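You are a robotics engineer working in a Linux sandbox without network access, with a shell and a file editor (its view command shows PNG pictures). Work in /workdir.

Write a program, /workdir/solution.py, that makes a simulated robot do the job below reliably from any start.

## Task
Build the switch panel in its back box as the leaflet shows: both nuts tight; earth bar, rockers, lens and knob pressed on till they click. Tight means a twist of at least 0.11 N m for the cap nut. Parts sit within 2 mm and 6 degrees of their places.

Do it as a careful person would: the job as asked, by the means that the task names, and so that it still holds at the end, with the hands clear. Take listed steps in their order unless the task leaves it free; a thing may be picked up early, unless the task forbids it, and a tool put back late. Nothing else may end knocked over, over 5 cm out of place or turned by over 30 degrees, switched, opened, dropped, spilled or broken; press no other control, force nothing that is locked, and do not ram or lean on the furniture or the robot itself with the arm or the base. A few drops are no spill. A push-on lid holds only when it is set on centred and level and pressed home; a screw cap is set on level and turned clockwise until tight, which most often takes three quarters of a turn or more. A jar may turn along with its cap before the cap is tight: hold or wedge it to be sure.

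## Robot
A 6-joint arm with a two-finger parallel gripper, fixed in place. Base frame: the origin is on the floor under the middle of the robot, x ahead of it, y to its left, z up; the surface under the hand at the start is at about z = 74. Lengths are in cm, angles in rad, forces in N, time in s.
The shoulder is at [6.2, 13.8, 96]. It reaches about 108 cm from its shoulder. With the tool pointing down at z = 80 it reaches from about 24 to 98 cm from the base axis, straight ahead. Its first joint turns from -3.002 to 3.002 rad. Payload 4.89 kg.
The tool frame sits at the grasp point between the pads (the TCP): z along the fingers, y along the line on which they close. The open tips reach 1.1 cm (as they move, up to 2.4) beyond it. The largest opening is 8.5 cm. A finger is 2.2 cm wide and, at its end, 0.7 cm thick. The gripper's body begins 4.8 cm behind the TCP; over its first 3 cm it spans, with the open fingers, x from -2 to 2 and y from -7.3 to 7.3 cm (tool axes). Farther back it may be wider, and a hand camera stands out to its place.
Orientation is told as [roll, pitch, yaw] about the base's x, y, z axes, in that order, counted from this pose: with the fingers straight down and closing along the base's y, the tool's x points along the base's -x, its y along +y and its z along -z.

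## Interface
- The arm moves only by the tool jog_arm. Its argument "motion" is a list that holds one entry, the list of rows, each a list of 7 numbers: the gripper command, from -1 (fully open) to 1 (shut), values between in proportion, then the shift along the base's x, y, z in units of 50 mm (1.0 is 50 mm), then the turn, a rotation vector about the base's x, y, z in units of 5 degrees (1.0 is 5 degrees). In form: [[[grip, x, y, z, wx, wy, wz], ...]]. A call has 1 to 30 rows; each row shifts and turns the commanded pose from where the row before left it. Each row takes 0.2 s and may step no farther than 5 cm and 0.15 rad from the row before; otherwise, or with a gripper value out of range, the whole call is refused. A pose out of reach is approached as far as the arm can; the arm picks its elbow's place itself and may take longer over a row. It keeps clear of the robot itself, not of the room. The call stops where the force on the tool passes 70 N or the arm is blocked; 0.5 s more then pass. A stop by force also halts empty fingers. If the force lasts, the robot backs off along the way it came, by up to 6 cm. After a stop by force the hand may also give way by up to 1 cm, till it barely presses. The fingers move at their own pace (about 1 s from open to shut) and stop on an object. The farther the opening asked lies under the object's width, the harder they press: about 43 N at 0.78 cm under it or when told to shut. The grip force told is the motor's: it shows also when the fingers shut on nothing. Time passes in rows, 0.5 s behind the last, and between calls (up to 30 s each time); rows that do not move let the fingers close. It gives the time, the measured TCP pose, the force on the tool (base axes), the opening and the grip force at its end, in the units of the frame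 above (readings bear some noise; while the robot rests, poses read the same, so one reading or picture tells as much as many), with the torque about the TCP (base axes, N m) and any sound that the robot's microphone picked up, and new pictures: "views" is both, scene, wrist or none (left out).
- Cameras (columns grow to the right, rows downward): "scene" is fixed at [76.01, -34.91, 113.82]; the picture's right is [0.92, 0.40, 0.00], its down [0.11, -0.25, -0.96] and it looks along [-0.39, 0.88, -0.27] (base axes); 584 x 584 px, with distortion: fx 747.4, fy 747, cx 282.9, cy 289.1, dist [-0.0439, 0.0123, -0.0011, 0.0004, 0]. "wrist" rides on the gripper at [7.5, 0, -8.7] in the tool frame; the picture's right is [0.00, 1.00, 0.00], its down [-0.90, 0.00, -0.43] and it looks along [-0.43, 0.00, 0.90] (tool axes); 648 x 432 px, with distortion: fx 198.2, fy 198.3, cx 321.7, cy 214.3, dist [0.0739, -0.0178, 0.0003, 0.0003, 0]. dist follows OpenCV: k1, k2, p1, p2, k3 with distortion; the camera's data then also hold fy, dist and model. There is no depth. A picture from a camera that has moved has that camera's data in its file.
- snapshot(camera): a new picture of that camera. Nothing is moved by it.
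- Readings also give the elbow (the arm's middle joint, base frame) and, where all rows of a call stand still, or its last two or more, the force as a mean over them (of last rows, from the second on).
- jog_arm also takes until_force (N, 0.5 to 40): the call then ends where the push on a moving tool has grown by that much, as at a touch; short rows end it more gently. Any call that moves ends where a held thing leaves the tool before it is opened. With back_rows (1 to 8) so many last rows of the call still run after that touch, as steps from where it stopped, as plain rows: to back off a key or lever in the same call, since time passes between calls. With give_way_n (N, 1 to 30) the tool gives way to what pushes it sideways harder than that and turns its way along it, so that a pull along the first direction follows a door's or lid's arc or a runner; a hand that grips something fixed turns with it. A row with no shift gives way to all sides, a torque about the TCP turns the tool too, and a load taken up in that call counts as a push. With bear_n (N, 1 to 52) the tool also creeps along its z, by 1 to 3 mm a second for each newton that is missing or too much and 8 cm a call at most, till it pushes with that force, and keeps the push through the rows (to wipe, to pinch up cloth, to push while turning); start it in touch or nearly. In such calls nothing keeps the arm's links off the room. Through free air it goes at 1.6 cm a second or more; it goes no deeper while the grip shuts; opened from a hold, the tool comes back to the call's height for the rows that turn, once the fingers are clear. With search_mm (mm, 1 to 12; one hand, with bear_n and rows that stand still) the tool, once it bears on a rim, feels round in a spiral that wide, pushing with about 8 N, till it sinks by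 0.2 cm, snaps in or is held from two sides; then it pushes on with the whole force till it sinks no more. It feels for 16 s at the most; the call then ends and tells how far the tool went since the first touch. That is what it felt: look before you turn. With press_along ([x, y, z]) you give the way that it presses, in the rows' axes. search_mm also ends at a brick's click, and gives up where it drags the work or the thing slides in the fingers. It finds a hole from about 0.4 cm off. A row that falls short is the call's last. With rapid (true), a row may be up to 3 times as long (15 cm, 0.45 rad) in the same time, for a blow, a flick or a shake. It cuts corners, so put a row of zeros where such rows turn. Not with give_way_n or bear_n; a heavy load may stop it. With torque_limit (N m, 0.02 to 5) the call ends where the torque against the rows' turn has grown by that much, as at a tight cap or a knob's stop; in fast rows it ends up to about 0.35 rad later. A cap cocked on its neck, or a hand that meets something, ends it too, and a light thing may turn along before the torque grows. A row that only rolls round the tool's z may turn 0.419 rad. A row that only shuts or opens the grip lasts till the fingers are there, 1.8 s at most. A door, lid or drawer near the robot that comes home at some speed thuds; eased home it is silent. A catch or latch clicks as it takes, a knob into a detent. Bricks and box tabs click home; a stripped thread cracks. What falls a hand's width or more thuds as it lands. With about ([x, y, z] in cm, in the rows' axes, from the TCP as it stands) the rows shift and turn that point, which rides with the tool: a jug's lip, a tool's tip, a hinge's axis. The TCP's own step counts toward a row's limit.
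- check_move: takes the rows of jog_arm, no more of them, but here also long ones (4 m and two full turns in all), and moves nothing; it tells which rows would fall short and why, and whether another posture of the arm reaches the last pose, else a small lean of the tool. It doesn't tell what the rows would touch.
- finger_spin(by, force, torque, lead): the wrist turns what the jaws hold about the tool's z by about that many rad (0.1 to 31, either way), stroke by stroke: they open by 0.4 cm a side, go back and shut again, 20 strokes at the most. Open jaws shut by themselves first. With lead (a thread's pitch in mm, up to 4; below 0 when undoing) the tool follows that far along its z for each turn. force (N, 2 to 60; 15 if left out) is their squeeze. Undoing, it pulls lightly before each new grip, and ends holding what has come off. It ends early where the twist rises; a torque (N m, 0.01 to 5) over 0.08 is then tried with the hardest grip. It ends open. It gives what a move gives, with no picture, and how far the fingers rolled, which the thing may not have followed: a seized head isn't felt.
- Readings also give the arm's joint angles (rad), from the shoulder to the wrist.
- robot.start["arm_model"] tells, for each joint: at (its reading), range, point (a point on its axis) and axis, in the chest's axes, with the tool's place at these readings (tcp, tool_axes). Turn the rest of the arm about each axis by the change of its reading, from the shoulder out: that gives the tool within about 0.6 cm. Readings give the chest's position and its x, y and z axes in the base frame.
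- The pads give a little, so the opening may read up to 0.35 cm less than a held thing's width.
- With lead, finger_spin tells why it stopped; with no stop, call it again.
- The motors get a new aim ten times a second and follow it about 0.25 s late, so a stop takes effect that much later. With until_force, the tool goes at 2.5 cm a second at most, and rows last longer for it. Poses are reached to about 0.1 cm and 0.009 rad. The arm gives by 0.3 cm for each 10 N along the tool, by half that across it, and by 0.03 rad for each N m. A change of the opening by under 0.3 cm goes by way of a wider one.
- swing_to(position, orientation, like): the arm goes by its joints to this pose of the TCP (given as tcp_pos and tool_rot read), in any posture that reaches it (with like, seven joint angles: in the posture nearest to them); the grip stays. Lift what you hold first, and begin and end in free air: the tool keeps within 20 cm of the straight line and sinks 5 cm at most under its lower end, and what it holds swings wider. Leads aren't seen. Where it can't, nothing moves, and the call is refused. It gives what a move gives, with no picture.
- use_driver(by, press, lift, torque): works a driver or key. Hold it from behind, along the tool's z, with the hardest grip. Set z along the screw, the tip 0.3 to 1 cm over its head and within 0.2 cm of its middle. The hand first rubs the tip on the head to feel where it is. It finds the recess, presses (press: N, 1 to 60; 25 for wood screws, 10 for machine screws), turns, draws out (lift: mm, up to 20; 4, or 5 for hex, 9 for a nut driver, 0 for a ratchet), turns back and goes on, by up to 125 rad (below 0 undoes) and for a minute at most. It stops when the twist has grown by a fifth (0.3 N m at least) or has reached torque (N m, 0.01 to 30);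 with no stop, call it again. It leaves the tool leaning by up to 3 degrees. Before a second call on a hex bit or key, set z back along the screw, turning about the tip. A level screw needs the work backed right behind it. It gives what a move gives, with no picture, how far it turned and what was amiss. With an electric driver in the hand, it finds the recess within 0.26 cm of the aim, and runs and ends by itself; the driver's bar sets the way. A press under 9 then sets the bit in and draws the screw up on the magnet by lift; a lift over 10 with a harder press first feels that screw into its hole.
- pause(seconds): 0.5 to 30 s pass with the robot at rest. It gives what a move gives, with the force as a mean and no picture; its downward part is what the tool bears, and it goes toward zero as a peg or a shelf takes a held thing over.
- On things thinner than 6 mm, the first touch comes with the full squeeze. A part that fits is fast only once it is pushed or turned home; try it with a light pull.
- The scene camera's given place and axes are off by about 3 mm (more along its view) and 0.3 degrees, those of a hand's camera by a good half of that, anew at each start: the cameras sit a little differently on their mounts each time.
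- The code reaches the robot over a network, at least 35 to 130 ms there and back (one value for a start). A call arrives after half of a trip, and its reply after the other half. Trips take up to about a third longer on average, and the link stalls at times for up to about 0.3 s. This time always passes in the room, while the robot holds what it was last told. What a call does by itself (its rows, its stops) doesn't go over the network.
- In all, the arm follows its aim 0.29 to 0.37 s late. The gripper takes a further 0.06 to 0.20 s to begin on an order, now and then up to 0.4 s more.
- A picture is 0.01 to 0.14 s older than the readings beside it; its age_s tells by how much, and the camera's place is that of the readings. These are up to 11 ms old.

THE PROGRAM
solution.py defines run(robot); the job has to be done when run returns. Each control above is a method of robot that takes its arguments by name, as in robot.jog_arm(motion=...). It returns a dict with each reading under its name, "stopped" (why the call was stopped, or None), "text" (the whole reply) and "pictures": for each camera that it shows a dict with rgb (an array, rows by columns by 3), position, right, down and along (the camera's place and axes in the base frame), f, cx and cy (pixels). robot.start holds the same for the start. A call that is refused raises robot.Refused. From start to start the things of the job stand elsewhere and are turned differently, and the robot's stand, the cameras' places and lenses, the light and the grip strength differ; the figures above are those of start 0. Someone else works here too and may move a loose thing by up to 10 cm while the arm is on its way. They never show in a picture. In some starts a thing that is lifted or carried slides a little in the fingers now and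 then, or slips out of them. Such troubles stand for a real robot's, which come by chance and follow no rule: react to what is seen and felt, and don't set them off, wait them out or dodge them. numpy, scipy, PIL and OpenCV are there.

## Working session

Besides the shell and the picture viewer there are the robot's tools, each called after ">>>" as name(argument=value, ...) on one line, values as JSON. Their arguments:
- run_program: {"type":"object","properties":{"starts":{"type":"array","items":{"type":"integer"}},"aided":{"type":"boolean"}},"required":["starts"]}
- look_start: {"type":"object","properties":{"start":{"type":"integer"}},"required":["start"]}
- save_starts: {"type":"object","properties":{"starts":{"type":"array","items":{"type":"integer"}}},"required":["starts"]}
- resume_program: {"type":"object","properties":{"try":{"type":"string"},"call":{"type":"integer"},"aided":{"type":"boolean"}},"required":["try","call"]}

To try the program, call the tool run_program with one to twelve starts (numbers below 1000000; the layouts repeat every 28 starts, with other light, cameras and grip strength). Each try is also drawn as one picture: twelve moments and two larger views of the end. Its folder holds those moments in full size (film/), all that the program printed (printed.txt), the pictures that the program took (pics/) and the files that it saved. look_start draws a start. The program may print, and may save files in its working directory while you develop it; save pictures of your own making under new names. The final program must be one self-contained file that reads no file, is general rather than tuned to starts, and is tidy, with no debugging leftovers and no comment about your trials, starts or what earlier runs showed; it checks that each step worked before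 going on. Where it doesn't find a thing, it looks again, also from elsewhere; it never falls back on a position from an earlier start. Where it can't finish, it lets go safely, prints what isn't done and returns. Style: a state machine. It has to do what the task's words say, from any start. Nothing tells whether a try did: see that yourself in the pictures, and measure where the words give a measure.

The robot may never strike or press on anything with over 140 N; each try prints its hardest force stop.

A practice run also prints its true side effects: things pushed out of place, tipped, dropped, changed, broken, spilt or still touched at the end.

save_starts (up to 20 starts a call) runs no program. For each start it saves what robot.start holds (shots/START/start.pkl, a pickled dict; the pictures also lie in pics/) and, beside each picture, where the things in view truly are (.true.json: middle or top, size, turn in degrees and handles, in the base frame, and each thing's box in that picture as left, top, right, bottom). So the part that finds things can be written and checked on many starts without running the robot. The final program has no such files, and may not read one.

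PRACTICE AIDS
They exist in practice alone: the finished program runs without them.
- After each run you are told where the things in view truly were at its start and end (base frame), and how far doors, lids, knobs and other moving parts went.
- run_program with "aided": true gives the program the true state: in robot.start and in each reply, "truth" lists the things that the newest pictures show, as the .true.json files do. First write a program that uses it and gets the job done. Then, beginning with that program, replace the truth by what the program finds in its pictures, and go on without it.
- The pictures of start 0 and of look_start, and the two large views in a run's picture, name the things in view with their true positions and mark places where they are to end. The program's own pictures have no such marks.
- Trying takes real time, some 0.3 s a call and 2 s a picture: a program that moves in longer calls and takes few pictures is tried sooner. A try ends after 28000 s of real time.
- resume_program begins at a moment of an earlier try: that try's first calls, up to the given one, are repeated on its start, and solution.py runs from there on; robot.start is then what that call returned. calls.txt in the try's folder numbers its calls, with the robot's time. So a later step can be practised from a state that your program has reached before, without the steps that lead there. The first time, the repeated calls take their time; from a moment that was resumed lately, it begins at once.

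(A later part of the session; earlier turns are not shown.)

```bash
cd /workdir; ls; wc -l src/*; cat build.sh; cat src/a_head.py src/b_parts.py
```

```text
ba.py
build.sh
dev.py
geo.py
hook.py
pics
runs
shapes.py
shots
sol.py
solution.py
src
src_v12
src_v19
start0
tmp
tools_mont.py
x1.py
xlib.py
  186 src/a_head.py
  253 src/b_parts.py
  144 src/c_view.py
  367 src/d_find.py
  236 src/e_plan.py
   93 src/f_arm.py
  511 src/g_job.py
 1790 total
#!/bin/bash
cd /workdir; cat src/[a-z]_*.py > sol.py; cat sol.py hook.py > solution.py
"""Builds the switch panel in its back box, part by part, as the leaflet shows.

Lengths are in cm, angles in rad, forces in N. Poses are 4 x 4 matrices in the base frame.
A part's own frame has its origin in the middle of its underside and z up.
"""
import re
from collections import Counter
from copy import copy
from dataclasses import dataclass, replace
from enum import Enum, auto
from functools import lru_cache
from itertools import product

import cv2
import numpy as np
from scipy import ndimage
from scipy.spatial.transform import Rotation

TABLE = 74.0
UP = np.array([0.0, 0.0, 1.0])


# ---------------------------------------------------------------- geometry

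def turn(vector):
    return Rotation.from_rotvec(vector).as_matrix()


def turn_between(start, end):
    return Rotation.from_matrix(end[:3, :3] @ start[:3, :3].T).as_rotvec()


def frame(position=(0, 0, 0), rotation=np.eye(3)):
    pose = np.eye(4)
    pose[:3, :3], pose[:3, 3] = rotation, position
    return pose


def flat(x, y, z=0.0, yaw=0.0):
    return frame((x, y, z), turn(UP * yaw))


def raised(pose, height):
    return flat(0, 0, height) @ pose


def inverse(pose):
    return frame(-pose[:3, :3].T @ pose[:3, 3], pose[:3, :3].T)


def apply(pose, points):
    return np.asarray(points, float) @ pose[:3, :3].T + pose[:3, 3]


def nudge(step):
    """The pose of a small shift (first three numbers) and turn (last three)."""
    return frame(step[:3], turn(step[3:6]))


def heading(pose):
    """The turn about the vertical, told by the y axis, about which tools and parts are tilted."""
    return np.arctan2(-pose[0, 1], pose[1, 1])


def apart(one, other):
    return np.linalg.norm(one[:2, 3] - other[:2, 3])


def wrap(angle, period=2 * np.pi):
    return (angle + period / 2) % period - period / 2


def block(half_x, half_y, low, high, x=0.0, y=0.0):
    return [[x - half_x, y - half_y, low], [x + half_x, y + half_y, high]]


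def corners(low, high):
    return np.array(list(product(*zip(low, high))))


def crosses(blocks, points, eye, margin=0.0):
    """Which of the sight lines from the points to the eye pass through a block."""
    way = eye - points
    way = np.where(abs(way) < 1e-9, 1e-9, way)
    hit = np.zeros(len(points), bool)
    for low, high in np.asarray(blocks, float).reshape(-1, 2, 3):
        a, b = (low - margin - points) / way, (high + margin - points) / way
        hit |= np.minimum(a, b).max(1).clip(0) < np.maximum(a, b).min(1).clip(None, 1)
    return hit


# ---------------------------------------------------------------- the hand

OPEN = 8.5
HAND_DOWN = np.diag([-1.0, 1.0, -1.0])
# A finger from its tip up: half width, thickness, and from where to where.
FINGER = ((1.1, 0.8, 0.0, 0.5), (1.1, 1.45, 0.5, 3.0), (1.95, 2.2, 3.0, 3.9), (1.95, 3.2, 3.9, 11.0))


def tool_pose(position, yaw, tilt=0.0):
    """Fingers down, closing along the turned y; a tilt swings them toward the turned x."""
    return frame(position, turn(UP * yaw) @ turn([0, -tilt, 0]) @ HAND_DOWN)


def tip_length(width):
    """How far the finger tips reach beyond the TCP at an opening."""
    return np.sqrt(5.75 ** 2 - (min(width, OPEN) / 2 - 0.57) ** 2) - 3.3


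def finger_blocks(width):
    """The fingers and their links as blocks in the tool frame."""
    tip, half = tip_length(width), min(width, OPEN) / 2
    slices = [(wide, half + thick, tip - back, tip - front) for wide, thick, front, back in FINGER]
    swing = 0.7 - np.arcsin((half - 0.57) / 5.75)
    knuckle = np.array([3.8 + 3.18 * np.cos(swing - 0.13), 3.18 * np.sin(swing - 0.13) - 8.35])
    link = np.linspace((half + 3.2, tip - 4.7), knuckle + (0, 0.4), 5)
    slices += [(1.2, max(near[0], far[0]), min(far[1], knuckle[1]) - 0.8, near[1]) for near, far in zip(link, link[1:])]
    return [block(2.0, 3.8, -9.0, -4.8)] + [block(wide, (out - half) / 2, back, front, y=side * (out + half) / 2)
                                            for side, (wide, out, back, front) in product((-1, 1), slices)]


BODY_BLOCKS = [block(3.8, 3.8, -30.5, -7.8),              # palm and wrist
               block(3.2, 1.6, -12.5, -7.9, x=6.7),       # camera
               block(1.6, 2.0, -11.7, -7.5, x=-5.1)]      # cable box


def skin(blocks, spacing):
    """Points spread over the faces of blocks."""
    points = []
    for low, high in np.array(blocks):
        lines = [np.linspace(a, b, 1 + int(np.ceil((b - a) / spacing))) for a, b in zip(low, high)]
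        grid = np.stack(np.meshgrid(*lines), -1).reshape(-1, 3)
        points.append(grid[(np.isclose(grid, low) | np.isclose(grid, high)).any(1)])
    return np.vstack(points)


@lru_cache(maxsize=None)
def hand_points(*widths):
    """Points on the hand, in the tool frame, with the fingers at each of these openings."""
    return np.vstack([skin(BODY_BLOCKS, 1.5)] + [skin(finger_blocks(width), 0.6) for width in set(widths)])


SHOULDER = np.array([6.1, 0.0, 96.0])
WRIST_POINTS = skin([block(8.0, 4.0, -4.0, 4.0, x=-7.5)], 2.0)


def wrist_frame(tool):
    """The pose of the link behind the hand: its x points to the hand, its y along the axes of the arm's big joints."""
    wrist = tool[:3, 3] - 24.2 * tool[:3, 2]
    x, y = (wrist - SHOULDER)[:2]
    first = np.arctan2(y, x) - np.arcsin(13.35 / max(np.hypot(x, y), 13.4))
    side = np.array([-np.sin(first), np.cos(first), 0.0])
    link = np.cross(tool[:3, 2], side)
    link /= np.linalg.norm(link)
    return frame(wrist, np.c_[link, side, np.cross(link, side)])


def posture(tool):
    """How far the arm is stretched at a tool pose, and the angles of its first and last joints."""
    wrist = wrist_frame(tool)
    link, side = wrist[:3, :2].T
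    return (np.linalg.norm(apply(wrist, (-10, -13.35, 0)) - SHOULDER), np.arctan2(-side[0], side[1]),
            np.arctan2(link @ tool[:3, 1], -link @ tool[:3, 0]))


def with_wrist(tool, points):
    """Points of the tool frame and points on the link behind the hand, in the base frame."""
    return np.vstack([apply(tool, points), apply(wrist_frame(tool), WRIST_POINTS)])


def reachable(tool, spare=0.0):
    stretch, _, last = posture(tool)
    return 22 < stretch < 81.1 - spare and abs(last) < 3.0 - 0.1 * spare


def way(start, goal, stride=2.5):
    """Tool poses along a straight line, turning the way round that the last joint allows."""
    (_, first, last), (_, first_then, last_then) = posture(start), posture(goal)
    yaw = wrap(heading(goal) - heading(start))
    yaw += 2 * np.pi * np.round((first_then - first - last_then + last - yaw) / (2 * np.pi))
    lean = Rotation.from_matrix(start[:3, :3].T @ turn(-UP * yaw) @ goal[:3, :3]).as_rotvec()
    shift = goal[:3, 3] - start[:3, 3]
    count = int(max(np.linalg.norm(shift) / stride, (abs(yaw) + np.linalg.norm(lean)) / 0.14)) + 1
    return [frame(start[:3, 3] + share * shift, turn(UP * yaw * share) @ start[:3, :3] @ turn(lean * share))
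            for share in np.arange(1, count + 1) / count]


# ---------------------------------------------------------------- the parts

class Shape:
    """A thing's edges, for fitting to pictures, and its solid blocks and rods."""

    def __init__(self):
        self.points, self.tangents = np.zeros((0, 3)), np.zeros((0, 3))
        self.blocks, self.rods = [], []
        self.pose = np.eye(4)       # how it lies

    def _add(self, points, tangents):
        self.points = np.vstack([self.points, points])
        self.tangents = np.vstack([self.tangents, np.broadcast_to(tangents, points.shape)])
        return self

    def line(self, start, end):
        start, way = np.array(start, float), np.subtract(end, start)
        length = np.linalg.norm(way)
        count = int(np.clip(length / 0.3, 2, 24))
        return self._add(start + np.outer(np.arange(1, count + 1) / (count + 1), way), way / length)

    def rectangle(self, half_x, half_y, z, x=0.0):
        for side in (-1, 1):
            self.line((x - half_x, side * half_y, z), (x + half_x, side * half_y, z))
            self.line((x + side * half_x, -half_y, z), (x + side * half_x, half_y, z))
        return self

    def circle(self, radius, z, x=0.0, y=0.0):
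        angle = np.linspace(0, 2 * np.pi, int(6 + 16 * radius), endpoint=False)
        outward = np.c_[np.cos(angle), np.sin(angle), 0 * angle]
        return self._add(outward * radius + (x, y, z), np.cross(UP, outward))

    def posts(self, half_x, half_y, low, high):
        for x in (-half_x, half_x):
            for y in (-half_y, half_y):
                self.line((x, y, low), (x, y, high))
        return self

    def solid(self, half_x, half_y, low, high, x=0.0, y=0.0):
        self.blocks.append(block(half_x, half_y, low, high, x, y))
        return self

    def cuboid(self, half_x, half_y, low, high):
        self.rectangle(half_x, half_y, low).rectangle(half_x, half_y, high)
        return self.posts(half_x, half_y, low, high).solid(half_x, half_y, low, high)

    def walls(self, half_x, half_y, inner_x, inner_y, low, high):
        self.rectangle(half_x, half_y, high).rectangle(inner_x, inner_y, high)
        for side in (-1, 1):
            self.solid(half_x, (half_y - inner_y) / 2, low, high, y=side * (half_y + inner_y) / 2)
            self.solid((half_x - inner_x) / 2, half_y, low, high, x=side * (half_x + inner_x) / 2)
        return self

    def rod(self, radius, low, high, x=0.0):
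        self.rods.append((x, radius, low, high))
        return self

    def tipped(self, rotation):
        """The same shape turned, and laid down with its middle over the origin."""
        points = np.vstack(self.hulls()) @ rotation.T
        low, high = points.min(0), points.max(0)
        other = copy(self)
        other.pose = frame(np.r_[-(low + high)[:2] / 2, -low[2]], rotation)
        return other

    @lru_cache(maxsize=None)
    def hulls(self):
        """The corner points of each of its solids."""
        ring = [(np.cos(angle), np.sin(angle)) for angle in np.arange(12) * np.pi / 6]
        rods = [[(x + radius * c, radius * s, z) for c, s in ring for z in (low, high)] for x, radius, low, high in self.rods]
        return [apply(self.pose, points) for points in [corners(*ends) for ends in self.blocks] + rods]

    @lru_cache(maxsize=None)
    def bounds(self):
        """Upright blocks that enclose its solids."""
        return np.array([(points.min(0), points.max(0)) for points in self.hulls()])

    def extent(self):
        bounds = self.bounds()
        return bounds[:, 0].min(0), bounds[:, 1].max(0)

    def edges(self, eye):
        """Points and tangents of the edges that the shape itself does not hide from the eye."""
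        eye, outer_eye = apply(inverse(self.pose), eye), eye
        points, tangents = [self.points], [self.tangents]
        for x, radius, low, high in self.rods:
            way = eye[:2] - (x, 0)
            spread = np.arccos(radius / max(np.linalg.norm(way), 1.01 * radius))
            heights = np.arange(low + 0.15, high - 0.1, 0.3)
            for angle in np.arctan2(way[1], way[0]) + np.array([-spread, spread]):
                points.append(np.outer(heights, UP) + (x + radius * np.cos(angle), radius * np.sin(angle), 0))
                tangents.append(np.outer(np.ones(len(heights)), UP))
        points, tangents = apply(self.pose, np.vstack(points)), np.vstack(tangents) @ self.pose[:3, :3].T
        shown = ~self.hides(points, outer_eye, -0.02)
        return points[shown], tangents[shown]

    def hides(self, points, eye, margin):
        points, eye = apply(inverse(self.pose), points), apply(inverse(self.pose), eye)
        hidden = crosses(self.blocks, points, eye, margin)
        way = eye - points + 1e-9
        for x, radius, low, high in self.rods:
            a, b = (low - margin - points[:, 2]) / way[:, 2], (high + margin - points[:, 2]) / way[:, 2]
            first, last = np.minimum(a, b).clip(0), np.maximum(a, b).clip(None, 1)
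            offset = points[:, :2] - (x, 0)
            nearest = np.clip(-(offset * way[:, :2]).sum(1) / (way[:, :2] ** 2).sum(1), first, last)
            gap = np.linalg.norm(offset + nearest[:, None] * way[:, :2], axis=1)
            hidden |= (first < last) & (gap < radius + margin)
        return hidden


STUD = 9.6
PITCH = 2.6


def box_shape():
    shape = Shape().solid(12.5, 4.09, 0.0, 0.8).walls(12.5, 4.09, 10.67, 2.9, 0.0, 1.2)
    shape.walls(10.67, 2.9, 8.42, 2.61, 0.0, 4.0)
    for x in (-STUD, STUD):
        shape.rod(0.235, 4.0, 6.45, x)
    return shape


def plate_shape(window_y, bays=0):
    shape = Shape().walls(10.69, 2.89, 7.855, window_y, 0.0, 0.8)
    shape.circle(0.295, 0.8, -STUD).circle(0.295, 0.8, STUD)
    for bay in range(bays):
        shape.rectangle(1.107, 1.652, 0.49, x=(bay - 2.5) * PITCH)
    return shape.solid(7.855, window_y, 0.0, 0.49) if bays else shape


def module_shape():
    shape = Shape().rectangle(1.24, 1.887, 3.34).posts(1.24, 1.89, 2.1, 3.3).solid(1.24, 1.89, 1.8, 3.34)
    shape.rectangle(1.26, 2.22, 1.9).solid(1.26, 2.22, 1.9, 2.02)
    for y in (-2.21, 2.21):
        shape.line((-1.25, y, 2.02), (1.25, y, 2.02))
    shape.rectangle(0.954, 1.477, 0.08).solid(0.954, 1.477, 0.0, 1.8)
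    return shape.posts(1.04, 1.59, 0.2, 1.8).solid(1.04, 1.59, 0.25, 1.8).solid(0.6, 1.0, 3.3, 3.4)


def rocker_shape():
    shape = Shape().rectangle(1.096, 1.69, 0.44).posts(1.096, 1.69, 0.44, 1.46)
    for side in (-1, 1):
        shape.line((-1.096, side * 1.69, 1.46), (1.096, side * 1.69, 1.46)).solid(1.096, 0.02, 1.2, 1.46, y=side * 1.67)
        for end in (-1, 1):
            shape.line((side * 1.096, end * 1.69, 1.46), (side * 1.096, 0, 1.26))
    return shape.solid(1.096, 1.69, 0.44, 1.26).solid(0.6, 1.03, 0.0, 0.44).rectangle(0.6, 1.03, 0.0)


def cap_shape(radius, shoulder, top_radius, top, bore):
    shape = Shape().rod(radius, 0.0, shoulder).rod(top_radius, shoulder, top).circle(bore, 0.0)
    return shape.circle(radius, 0.0).circle(radius, shoulder).circle(top_radius, top)


@dataclass(eq=False)
class Kind:
    """A sort of part. It is fitted with the fingers closing along its y."""
    name: str
    shape: Shape
    colours: tuple          # of its top face
    face: tuple             # half length, half width and height of that face
    hole: tuple = (0, 0)    # half sizes of the face's middle, which has another colour
    round: bool = False
    width: float = 0.0      # between the fingers
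    tips: float = 0.0       # height of the finger tips over its underside
    seat: float = 0.0       # height of its underside over the table when it is home
    entry: float = 0.0      # that height where it first meets its place
    slots: tuple = (0.0,)   # its places along the box
    clicks: bool = False
    rests: tuple = ()       # how it can lie tipped over: turned about its z, then leant about y, in degrees
    lean: float = 0.0       # how far it is tipped over; its top then lies toward x
    righted: 'Kind' = None  # what a turn back about y makes of it
    vague: bool = False     # it lies anyhow, and the shape is only a block around it

    @property
    def height(self):
        return self.shape.extent()[1][2]

    @property
    def freedom(self):
        """Which of the shifts and turns can be seen of it on the bench."""
        return (0, 1) if self.round else (0, 1, 5)

    @property
    def upright(self):
        return self.righted.upright if self.righted else self

    @property
    def period(self):
        """The turn on the bench after which it looks the same, unless it is round."""
        return 2 * np.pi if 0 < self.lean < np.pi else np.pi


@lru_cache(maxsize=None)
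def lying(kind):
    """A kind of its own for each way in which a part can lie tipped over."""
    kinds, on_side = [], {}
    for spin, lean in kind.rests:
        shape = kind.shape.tipped(turn([0, np.radians(lean), 0]) @ turn(UP * np.radians(spin)))
        top = shape.extent()[1]
        kinds.append(replace(kind, shape=shape, face=tuple(top), hole=(0, 0), round=kind.round and lean == 180,
                             width=2 * top[1], lean=np.radians(lean), righted=kind if lean < 120 else on_side[spin]))
        on_side[spin] = kinds[-1] if lean <= 90 else on_side[spin]
    return kinds


def module_kind(name, shape, colour, slots, hole, rests):
    return Kind(name, shape, (colour,), (1.23, 1.87, 3.4), hole, width=3.8, tips=2.3, seat=2.7, entry=4.8,
                slots=slots, rests=((90, 69), (90, 103)) + rests)


CAP_RESTS = ((0, 90), (0, 180))
PALE = ('white', 'grey')        # white looks grey in the hand's shadow
SWITCH_SLOTS = (-1.5 * PITCH, -0.5 * PITCH, 0.5 * PITCH)
BOX = Kind('back box', box_shape(), ('black', 'grey'), (10.67, 2.9, 4.0))
BAR = Kind('earth bar', Shape().cuboid(3.6, 0.63, 0.0, 1.42).rectangle(3.3, 0.35, 1.42), ('green', 'brass'),
           (3.6, 0.63, 1.42), width=1.3, tips=0.45, seat=0.8, entry=1.6, clicks=True, rests=((90, 90), (90, 180)))
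GRID = Kind('grid', plate_shape(2.28, bays=6), ('blue',), (10.69, 2.89, 0.8), (7.6, 1.9),
            width=5.8, tips=0.15, seat=4.0, entry=6.5)
SWITCH = module_kind('switch', module_shape().rectangle(0.663, 1.083, 3.4), 'black', SWITCH_SLOTS, (0, 0),
                     ((0, 83), (0, 180)))
OUTLET = module_kind('outlet', module_shape().circle(0.2, 3.4, y=-0.95).circle(0.2, 3.4).circle(0.2, 3.4, y=0.95),
                     'cream', (2.5 * PITCH,), (0.3, 1.2), ((0, 86), (0, 180)))
DIMMER = module_kind('dimmer', module_shape().rod(0.3, 3.4, 4.4), 'grey', (1.5 * PITCH,), (0.6, 0.6),
                     ((0, 90), (90, 148)))
LAMP = module_kind('lamp', module_shape().rod(0.58, 3.4, 4.1), 'orange', (-2.5 * PITCH,), (0.8, 0.8),
                   ((0, 90), (0, 180), (90, 149)))
COVER = Kind('cover', plate_shape(1.99), PALE, (10.69, 2.89, 0.8), (7.85, 1.99),
             width=5.8, tips=0.15, seat=4.8, entry=6.5)
NUT = Kind('cap nut', cap_shape(0.745, 1.41, 0.6, 1.62, 0.25), PALE, (0.68, 0.68, 1.55), round=True,
           width=1.5, tips=0.35, seat=5.6, entry=6.5, slots=(-STUD, STUD), rests=CAP_RESTS)
ROCKER = Kind('rocker', rocker_shape(), PALE, (1.1, 1.69, 1.36), width=3.4, tips=0.6, seat=5.7, entry=6.1,
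              slots=SWITCH_SLOTS, clicks=True, rests=((90, 34), (0, 90), (90, 90), (0, 180)))
KNOB = Kind('knob', cap_shape(1.0, 1.35, 0.88, 1.52, 0.33), PALE, (0.97, 0.97, 1.4), round=True,
            width=2.0, tips=0.4, seat=6.1, entry=7.1, slots=DIMMER.slots, clicks=True, rests=CAP_RESTS)
LENS = Kind('lens', cap_shape(0.89, 1.04, 0.69, 1.3, 0.65), ('red',), (0.86, 0.86, 1.1), round=True,
            width=1.8, tips=0.3, seat=6.1, entry=6.95, slots=LAMP.slots, clicks=True, rests=CAP_RESTS)

LEAFLET = (BAR, GRID, SWITCH, OUTLET, DIMMER, LAMP, COVER, NUT, ROCKER, KNOB, LENS)
PLAINEST_FIRST = (GRID, COVER, LAMP, OUTLET, SWITCH, DIMMER, BAR, ROCKER, LENS, KNOB, NUT)


@dataclass(eq=False)
class Thing:
    kind: Kind
    pose: np.ndarray
    score: float = 0.0
    sure: bool = True       # how it lies needs no closer look

    @property
    def top(self):
        return self.pose[2, 3] + self.kind.height - TABLE
```

```bash
cd /workdir; cat src/e_plan.py src/f_arm.py
```

```text
# ---------------------------------------------------------------- room to move

WALL = 99.0


class Bench:
    """The bench around the box: where its top is, and how high other things stand on and by it."""
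    HALF = np.array([64.0, 44.0])
    COARSE, FINE = 0.4, 0.1

    def __init__(self, box, views, things, barred):
        self.back = inverse(box)
        self.barred = barred        # tool poses that the arm did not get to
        chart = Chart(box, *self.HALF, self.COARSE)
        top = np.max([chart.colour([view], ('bench',), 0.0, things)[0] for view in views], 0) > 0.5
        under = self._stamp(np.zeros(top.shape, np.float32), self.COARSE, things, 0.9, whole=True) > 0
        top = cv2.morphologyEx((top | under).astype(np.uint8), cv2.MORPH_OPEN, np.ones((3, 3), np.uint8))
        top = cv2.morphologyEx(top, cv2.MORPH_CLOSE, np.ones((3, 3), np.uint8))
        labels = cv2.connectedComponents(top, connectivity=4)[1]
        self.top = labels == np.bincount(labels[top > 0]).argmax()
        whole = cv2.morphologyEx(self.top.astype(np.uint8), cv2.MORPH_CLOSE, np.ones((25, 25)))
        self.whole = cv2.blur(whole.astype(np.float32), (5, 5))     # with what stands on it, fading at its edges
        self.inside = cv2.distanceTransform(self.top.astype(np.uint8), cv2.DIST_L2, 3) * self.COARSE

        # What breaks the top is a low thing, unless it joins what stands at the back: then it is the
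        # foot of a board that leans back, such as the leaflet. Where there is no top at all is a wall.
        behind_edge = np.logical_or.accumulate(self.top)
        labels = cv2.connectedComponents((behind_edge & ~self.top).astype(np.uint8))[1]
        board = np.logical_or.accumulate(np.isin(labels, labels[-1]) & (labels > 0))
        heights = np.where(board, 1.9 * self.COARSE * board.cumsum(0), 3.0 * (labels > 0)).astype(np.float32)
        heights = cv2.dilate(cv2.morphologyEx(heights, cv2.MORPH_CLOSE, np.ones((1, 15))), np.ones((1, 3)))
        heights[np.flatnonzero(self.top.sum(1) * self.COARSE > 6)[-1] - 1:] = WALL
        wall = self.top.sum(0) * self.COARSE < 10
        self.front = chart.y[np.median(self.top.argmax(0)[~wall]).astype(int), 0]
        self.ends = chart.x[0, ~wall][[0, -1]]
        heights[:, np.convolve(wall, np.ones(7), 'same') > 0] = WALL
        # Things may stand out from a wall in front of the bench, where no picture shows it.
        heights[(chart.y < self.front - 5) & (np.convolve(wall, np.ones(41), 'same') > 0)] = WALL
        self.fixed = cv2.resize(heights, None, fx=4, fy=4, interpolation=cv2.INTER_NEAREST)

    def _cells(self, points, cell):
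        return (apply(self.back, points)[..., :2] + self.HALF) / cell

    def _stamp(self, heights, cell, things, margin, whole=False):
        slabs = []
        for thing in things:
            for low, high in [thing.kind.shape.extent()] if whole else thing.kind.shape.bounds():
                points = apply(thing.pose, corners(low - margin, high + margin))
                slabs.append((points[:, 2].max() - margin - TABLE, points))
        for height, points in slabs:
            cells = cv2.convexHull(self._cells(points, cell).round().astype(np.int32))[:, 0]
            (left, top), (right, bottom) = cells.min(0).clip(0), cells.max(0) + 1
            window = heights[top:bottom, left:right]
            if window.size:
                np.maximum(window, cv2.fillConvexPoly(np.zeros_like(window), cells - (left, top), height), out=window)
        return heights

    def heights(self, things, margin):
        """The map of heights with these things on it, each grown sideways by the margin."""
        return self._stamp(self.fixed.copy(), self.FINE, things, margin)

    def _read(self, image, points, cell):
        cells = self._cells(points, cell).round().astype(int).clip(0, np.array(image.shape[::-1]) - 1)
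        return image[cells[..., 1], cells[..., 0]]

    def overlap(self, heights, points):
        """By how much points would have to rise to clear the map."""
        return (self._read(heights, points, self.FINE) + TABLE - points[:, 2]).max()

    def above(self, things, points):
        """Which of the points lie over these things and over all else on the bench."""
        return points[..., 2] > TABLE + self._read(self.heights(things, 0.1), points, self.FINE)

    def room(self, points):
        """How far each point is from the nearest edge of the free top."""
        return self._read(self.inside, points, self.COARSE)

    def chart(self, *extent):
        """A chart for seeking things on the bench alone."""
        chart = Chart(*extent)
        chart.allowed = self._read(self.whole, chart.points(0), self.COARSE) > 0.1
        return chart

    def mark(self, view):
        ground = view.ground()
        view.floor = np.uint8(apply(self.back, ground)[..., 1] < self.front + 0.3)
        view.beyond = np.uint8(self._read(self.whole, ground, self.COARSE) < 0.7)
        return view

    def allows(self, tool, rise, spare):
        """Whether the arm can take a tool pose, and rise from it."""
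        return (reachable(tool, spare) and reachable(raised(tool, rise), spare) and not
                any(apart(tool, bar) < 4 and np.linalg.norm(turn_between(tool, bar)) < 0.4 for bar in self.barred))

    def route(self, start, goal, points, things, gap, floor, hub):
        """Tool poses that rise, pass over everything by the gap and sink to the goal; None if there are none."""
        heights = self.heights(things, 1.2)
        heights = np.where(heights < WALL, heights, cv2.erode(heights, np.ones((11, 11))))
        if apart(start, goal) > 2:      # a loose part may have been moved into the way
            heights = np.maximum(heights, floor)
        keep, take = start[:3, :3], goal[:3, :3]
        for stops in ([], [frame(goal[:3, 3], keep)], [frame(start[:3, 3], take)], [frame(hub, keep), frame(hub, take)]):
            path = [start]
            for stop in stops + [goal]:
                path += way(path[-1], stop)
            lifts = np.array([max(0.0, self.overlap(heights, with_wrist(pose, points)) + gap) for pose in path])
            order = np.arange(len(path))
            lifts = (lifts - 1.2 * (abs(order - order[:, None]) - 1).clip(0)).max(1)
            path = [raised(pose, lift) for pose, lift in zip(path, lifts)]
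            if lifts.max() < 16 and all(reachable(pose, -0.4) for pose in path):
                return way(start, path[0], 1.0) + path[:1] + path + path[-1:] + way(path[-1], goal, 1.0)
        return None


class Use(Enum):
    FIT = auto()
    MOVE = auto()
    RIGHT = auto()


@dataclass
class Hold:
    """A way to hold a part: a point on it, the turn of the fingers from its y, their height and their tilt."""
    use: Use
    width: float
    tips: float
    x: float = 0.0
    y: float = 0.0
    yaw: float = 0.0
    tilt: float = 0.0
    slack: float = 0.0      # by how much the part may turn out to be narrower

    @property
    def least(self):
        return round(max(0.0, self.width - self.slack), 1)

    def tool(self, part):
        spot = apply(part, (self.x, self.y, 0.0))
        pose = tool_pose(spot, heading(part) + self.yaw, self.tilt)
        along = pose[:3, 2]
        pose[:3, 3] += UP * (self.tips + 1.1 * abs(np.sin(self.tilt))) + along * (0.4, 0.4, 0)
        pose[:3, 3] -= along * tip_length(self.width)
        return pose


def useful_holds(kind):
    """Holds from which an upright part can be fitted, or a lying one turned toward upright."""
    yaws = np.arange(24) * np.pi / 12 if kind.round else (0.0, np.pi)
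    if kind.vague:
        return []
    if not kind.lean:
        return [Hold(Use.FIT, kind.width, kind.tips, yaw=yaw) for yaw in yaws]
    swing, tips = kind.lean - kind.righted.lean, max(0.15, kind.height / 2 - 1.1)
    return [Hold(Use.RIGHT, kind.width, tips, yaw=side + flip, tilt=share * swing)
            for side in (yaws if kind.period == np.pi else (0.0,)) for flip, share in ((0, -0.55), (np.pi, 0.45))]


def moving_holds(kind, tilt):
    """Holds that are good enough to move a part to a better place."""
    if kind.round:
        spots = [(kind.width, 0.2, aside * np.cos(yaw), aside * np.sin(yaw), yaw)
                 for yaw in np.arange(12) * np.pi / 12 for aside in (0, -0.5, 0.5)]
    elif kind in (GRID, COVER):
        spots = [(kind.width, 0.15, x, 0, 0) for x in (0, -3, 3, -6, 6)]
        if kind is COVER:
            spots += [(0.9, 0.15, x, y, 0) for x in (0, -4, 4) for y in (-2.44, 2.44)]
            spots += [(2.84, 0.15, x, 0, np.pi / 2) for x in (-9.27, 9.27)]
        spots = spots if abs(tilt) < 0.3 else []
    else:
        half_x, half_y, height = kind.face
        if kind.vague:
            levels, yaws = np.unique((kind.tips + np.arange(-1.4, 0.3, 0.4)).clip(0.15)), (0, -0.25, 0.25)
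        else:
            levels, yaws = [2.15 if height > 3 and not kind.lean else 0.2], (0,)
        spots = [spot for tips, yaw, share in product(levels, yaws, (0, -0.6, 0.6)) for spot in (
            (kind.width, tips, share * half_x, 0, yaw), (2 * half_x, tips, 0, share * half_y, yaw + np.pi / 2))]
    slack = 1.6 if kind.vague else 0.9 if kind.lean else 0.0
    return [Hold(Use.MOVE, round(width, 1), tips, x, y, yaw + flip, tilt, slack)
            for width, tips, x, y, yaw in spots for flip in (0, np.pi) if width < OPEN - 0.2]


def hover_height(kind, hold):
    return max(2.5, kind.face[2] + 2.2 - hold.tips)


def choose_hold(bench, part, others, holds, margins=(1.0, 0.5, 0.2), spare=0.0):
    """The hold with the most room around it and the opening to go down with, or None."""
    def cost(hold, tool):
        askew = 0.0 if part.kind.round else abs(wrap(hold.yaw, np.pi / 2))
        return abs(posture(tool)[2]) + 4 * np.hypot(hold.x, hold.y) + 12 * askew + 8 * hold.tips * part.kind.vague

    tools = [(hold, hold.tool(part.pose)) for hold in holds]
    tools = sorted(((hold, tool) for hold, tool in tools if bench.allows(tool, hover_height(part.kind, hold), spare)),
                   key=lambda pair: cost(*pair))
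    for margin in margins if tools else ():
        heights = bench.heights(others, margin)
        for play in (1.6, 0.8):
            for hold, tool in tools:
                opening = round(min(hold.width + play, OPEN), 1)
                if bench.overlap(heights, with_wrist(tool, hand_points(hold.least, hold.width, opening))) < -0.05:
                    return hold, opening
    return None


def choose_moving_hold(bench, part, others):
    for margins, tilt in product(((1.0, 0.5), (0.2,)), (0.0, 0.26, 0.52, 0.78)):
        holds = moving_holds(part.kind, tilt) + (moving_holds(part.kind, -tilt) if tilt else [])
        choice = choose_hold(bench, part, others, holds, margins, spare=0.5)
        if choice:
            return choice
    return None


def parking_place(bench, part, tool, width, others, shunned):
    """The nearest free pose on the bench for the held part from which it can be taken up again to some use."""
    grip = inverse(part.pose) @ tool
    outline = skin(part.kind.shape.bounds(), 0.6)
    later = part.kind.upright if part.kind.vague else part.kind
    hand, holds = hand_points(width, round(width + 1.2, 1)), useful_holds(later)
    grip = raised(grip, max(0.0, -apply(grip, hand)[:, 2].min()) + 0.3)     # the fingers may touch down first
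    level = flat(*part.pose[:2, 3], TABLE, heading(tool) - heading(grip))
    steps = sorted(product(np.arange(-44, 45, 2.0), repeat=2), key=lambda step: np.hypot(*step))
    for space, edge, useful in ((2.5, 7.0, True), (1.0, 4.0, True), (0.8, 0.0, False)):
        heights = bench.heights(others, space + part.kind.vague)
        for step, yaw in product(steps, np.array([0, 1, -1, 2, -2, 3, -3, 4]) * np.pi / 4):
            place = flat(*step) @ level @ flat(0, 0, 0, yaw)
            if (apply(bench.back, place[:3, 3])[1] > bench.front + edge
                    and bench.room(apply(place, outline)).min() > space + 1
                    and bench.overlap(heights, apply(place, outline)) < 0.05
                    and all(apart(place, thing.pose) > 7 + thing.kind.face[0] + part.kind.face[0] for thing in shunned)
                    and bench.allows(place @ grip, 5, 3)
                    and bench.overlap(heights, with_wrist(place @ grip, hand)) < 0
                    and (not useful or choose_hold(bench, Thing(later, place), others, holds, (1.0,), 3))):
                return place
    return None


# ---------------------------------------------------------------- the arm

SHUT = 0.0


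def capped(vector, limit):
    return vector * min(1.0, limit / (np.linalg.norm(vector) + 1e-12))


class Arm:
    """The arm's rows shift its commanded pose, which is followed here as the aim."""

    def __init__(self, robot):
        self.robot = robot
        self.mount, self.tint = np.eye(4), None
        self.clicks = 0
        self._take(robot.start)
        self.aim, self.opening = self.pose, OPEN

    def _take(self, reply):
        self.reply = reply
        self.pose = frame(reply['tcp_pos'], Rotation.from_euler('xyz', reply['tool_rot']).as_matrix() @ HAND_DOWN)
        self.width = reply['width']
        self.clicks += any(line.startswith('heard') and ('snap' in line or 'click' in line)
                           for line in reply['text'].splitlines())

    def _check_aim(self):
        """At rest the commanded pose lies within the arm's resolution of the measured one."""
        shift, twist = self.aim[:3, 3] - self.pose[:3, 3], turn_between(self.pose, self.aim)
        self.aim = frame(self.pose[:3, 3] + np.r_[capped(shift[:2], 0.07), capped(shift[2:], 0.07)],
                         turn(capped(twist, 0.007)) @ self.pose[:3, :3])

    def follow(self, poses, rest=3, **options):
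        """Goes through the poses and rests; tells whether it got there without a stop."""
        grip = 1 - 2 * self.opening / OPEN
        poses = poses + (poses[-1:] or [self.aim]) * rest
        for first in range(0, len(poses), 30):
            ends = poses[first:first + 30]
            rows = [[grip, *(end[:3, 3] - start[:3, 3]) / 5, *np.degrees(turn_between(start, end)) / 5]
                    for start, end in zip([self.aim] + ends, ends)]
            self._take(self.robot.jog_arm(motion=[np.array(rows).tolist()], **options))
            self.aim = self.pose if self.reply['stopped'] else ends[-1]
            if self.reply['stopped']:
                return False
        if rest:
            self._check_aim()
        return True

    def move(self, goal, stride=2.5, **options):
        return self.follow(way(self.aim, goal, stride), **options)

    def rise(self, height):
        return self.move(raised(self.aim, height), 1.0)

    def grip(self, opening):
        self.opening = min(opening, OPEN)
        self.follow([], rest=4)

    def settle(self, goal):
        """Takes out what is left of the way to a pose; tells whether nothing stopped it."""
        for _ in range(3):
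            if np.linalg.norm(goal[:3, 3] - self.aim[:3, 3]) + 4 * np.linalg.norm(turn_between(self.aim, goal)) < 0.02:
                break
            if not self.move(goal, 0.6):
                return False
        return True

    def feel(self, goal, force, stride):
        """Goes slowly to a pose; tells whether it touched something on the way."""
        return not self.move(goal, stride, rest=0, until_force=force)

    def press(self, force, **options):
        self.follow([], rest=8, bear_n=force, press_along=[0, 0, -1], **options)

    def ease(self):
        """Takes the push off the tool."""
        push = self.reply['ft_force'][2]
        if push > 2:
            self.rise(0.03 * (push - 1))

    def spin(self, angle, torque, lead):
        """Turns what the fingers hold; returns the twist that ended it, or 0."""
        self._take(self.robot.finger_spin(by=angle, force=25, torque=torque, lead=lead))
        self.aim, self.opening = self.pose, min(self.width, OPEN)
        reason = self.reply['stopped'] or ''
        slipped = re.search(r'at about (\S+) N m', reason)
        return torque if 'torque asked for' in reason else float(slipped.group(1)) if slipped else 0.0

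    def look(self):
        picture = self.robot.snapshot(camera='wrist')['pictures']['wrist']
        return View(picture, self.pose, self.width, self.mount, self.tint)
```

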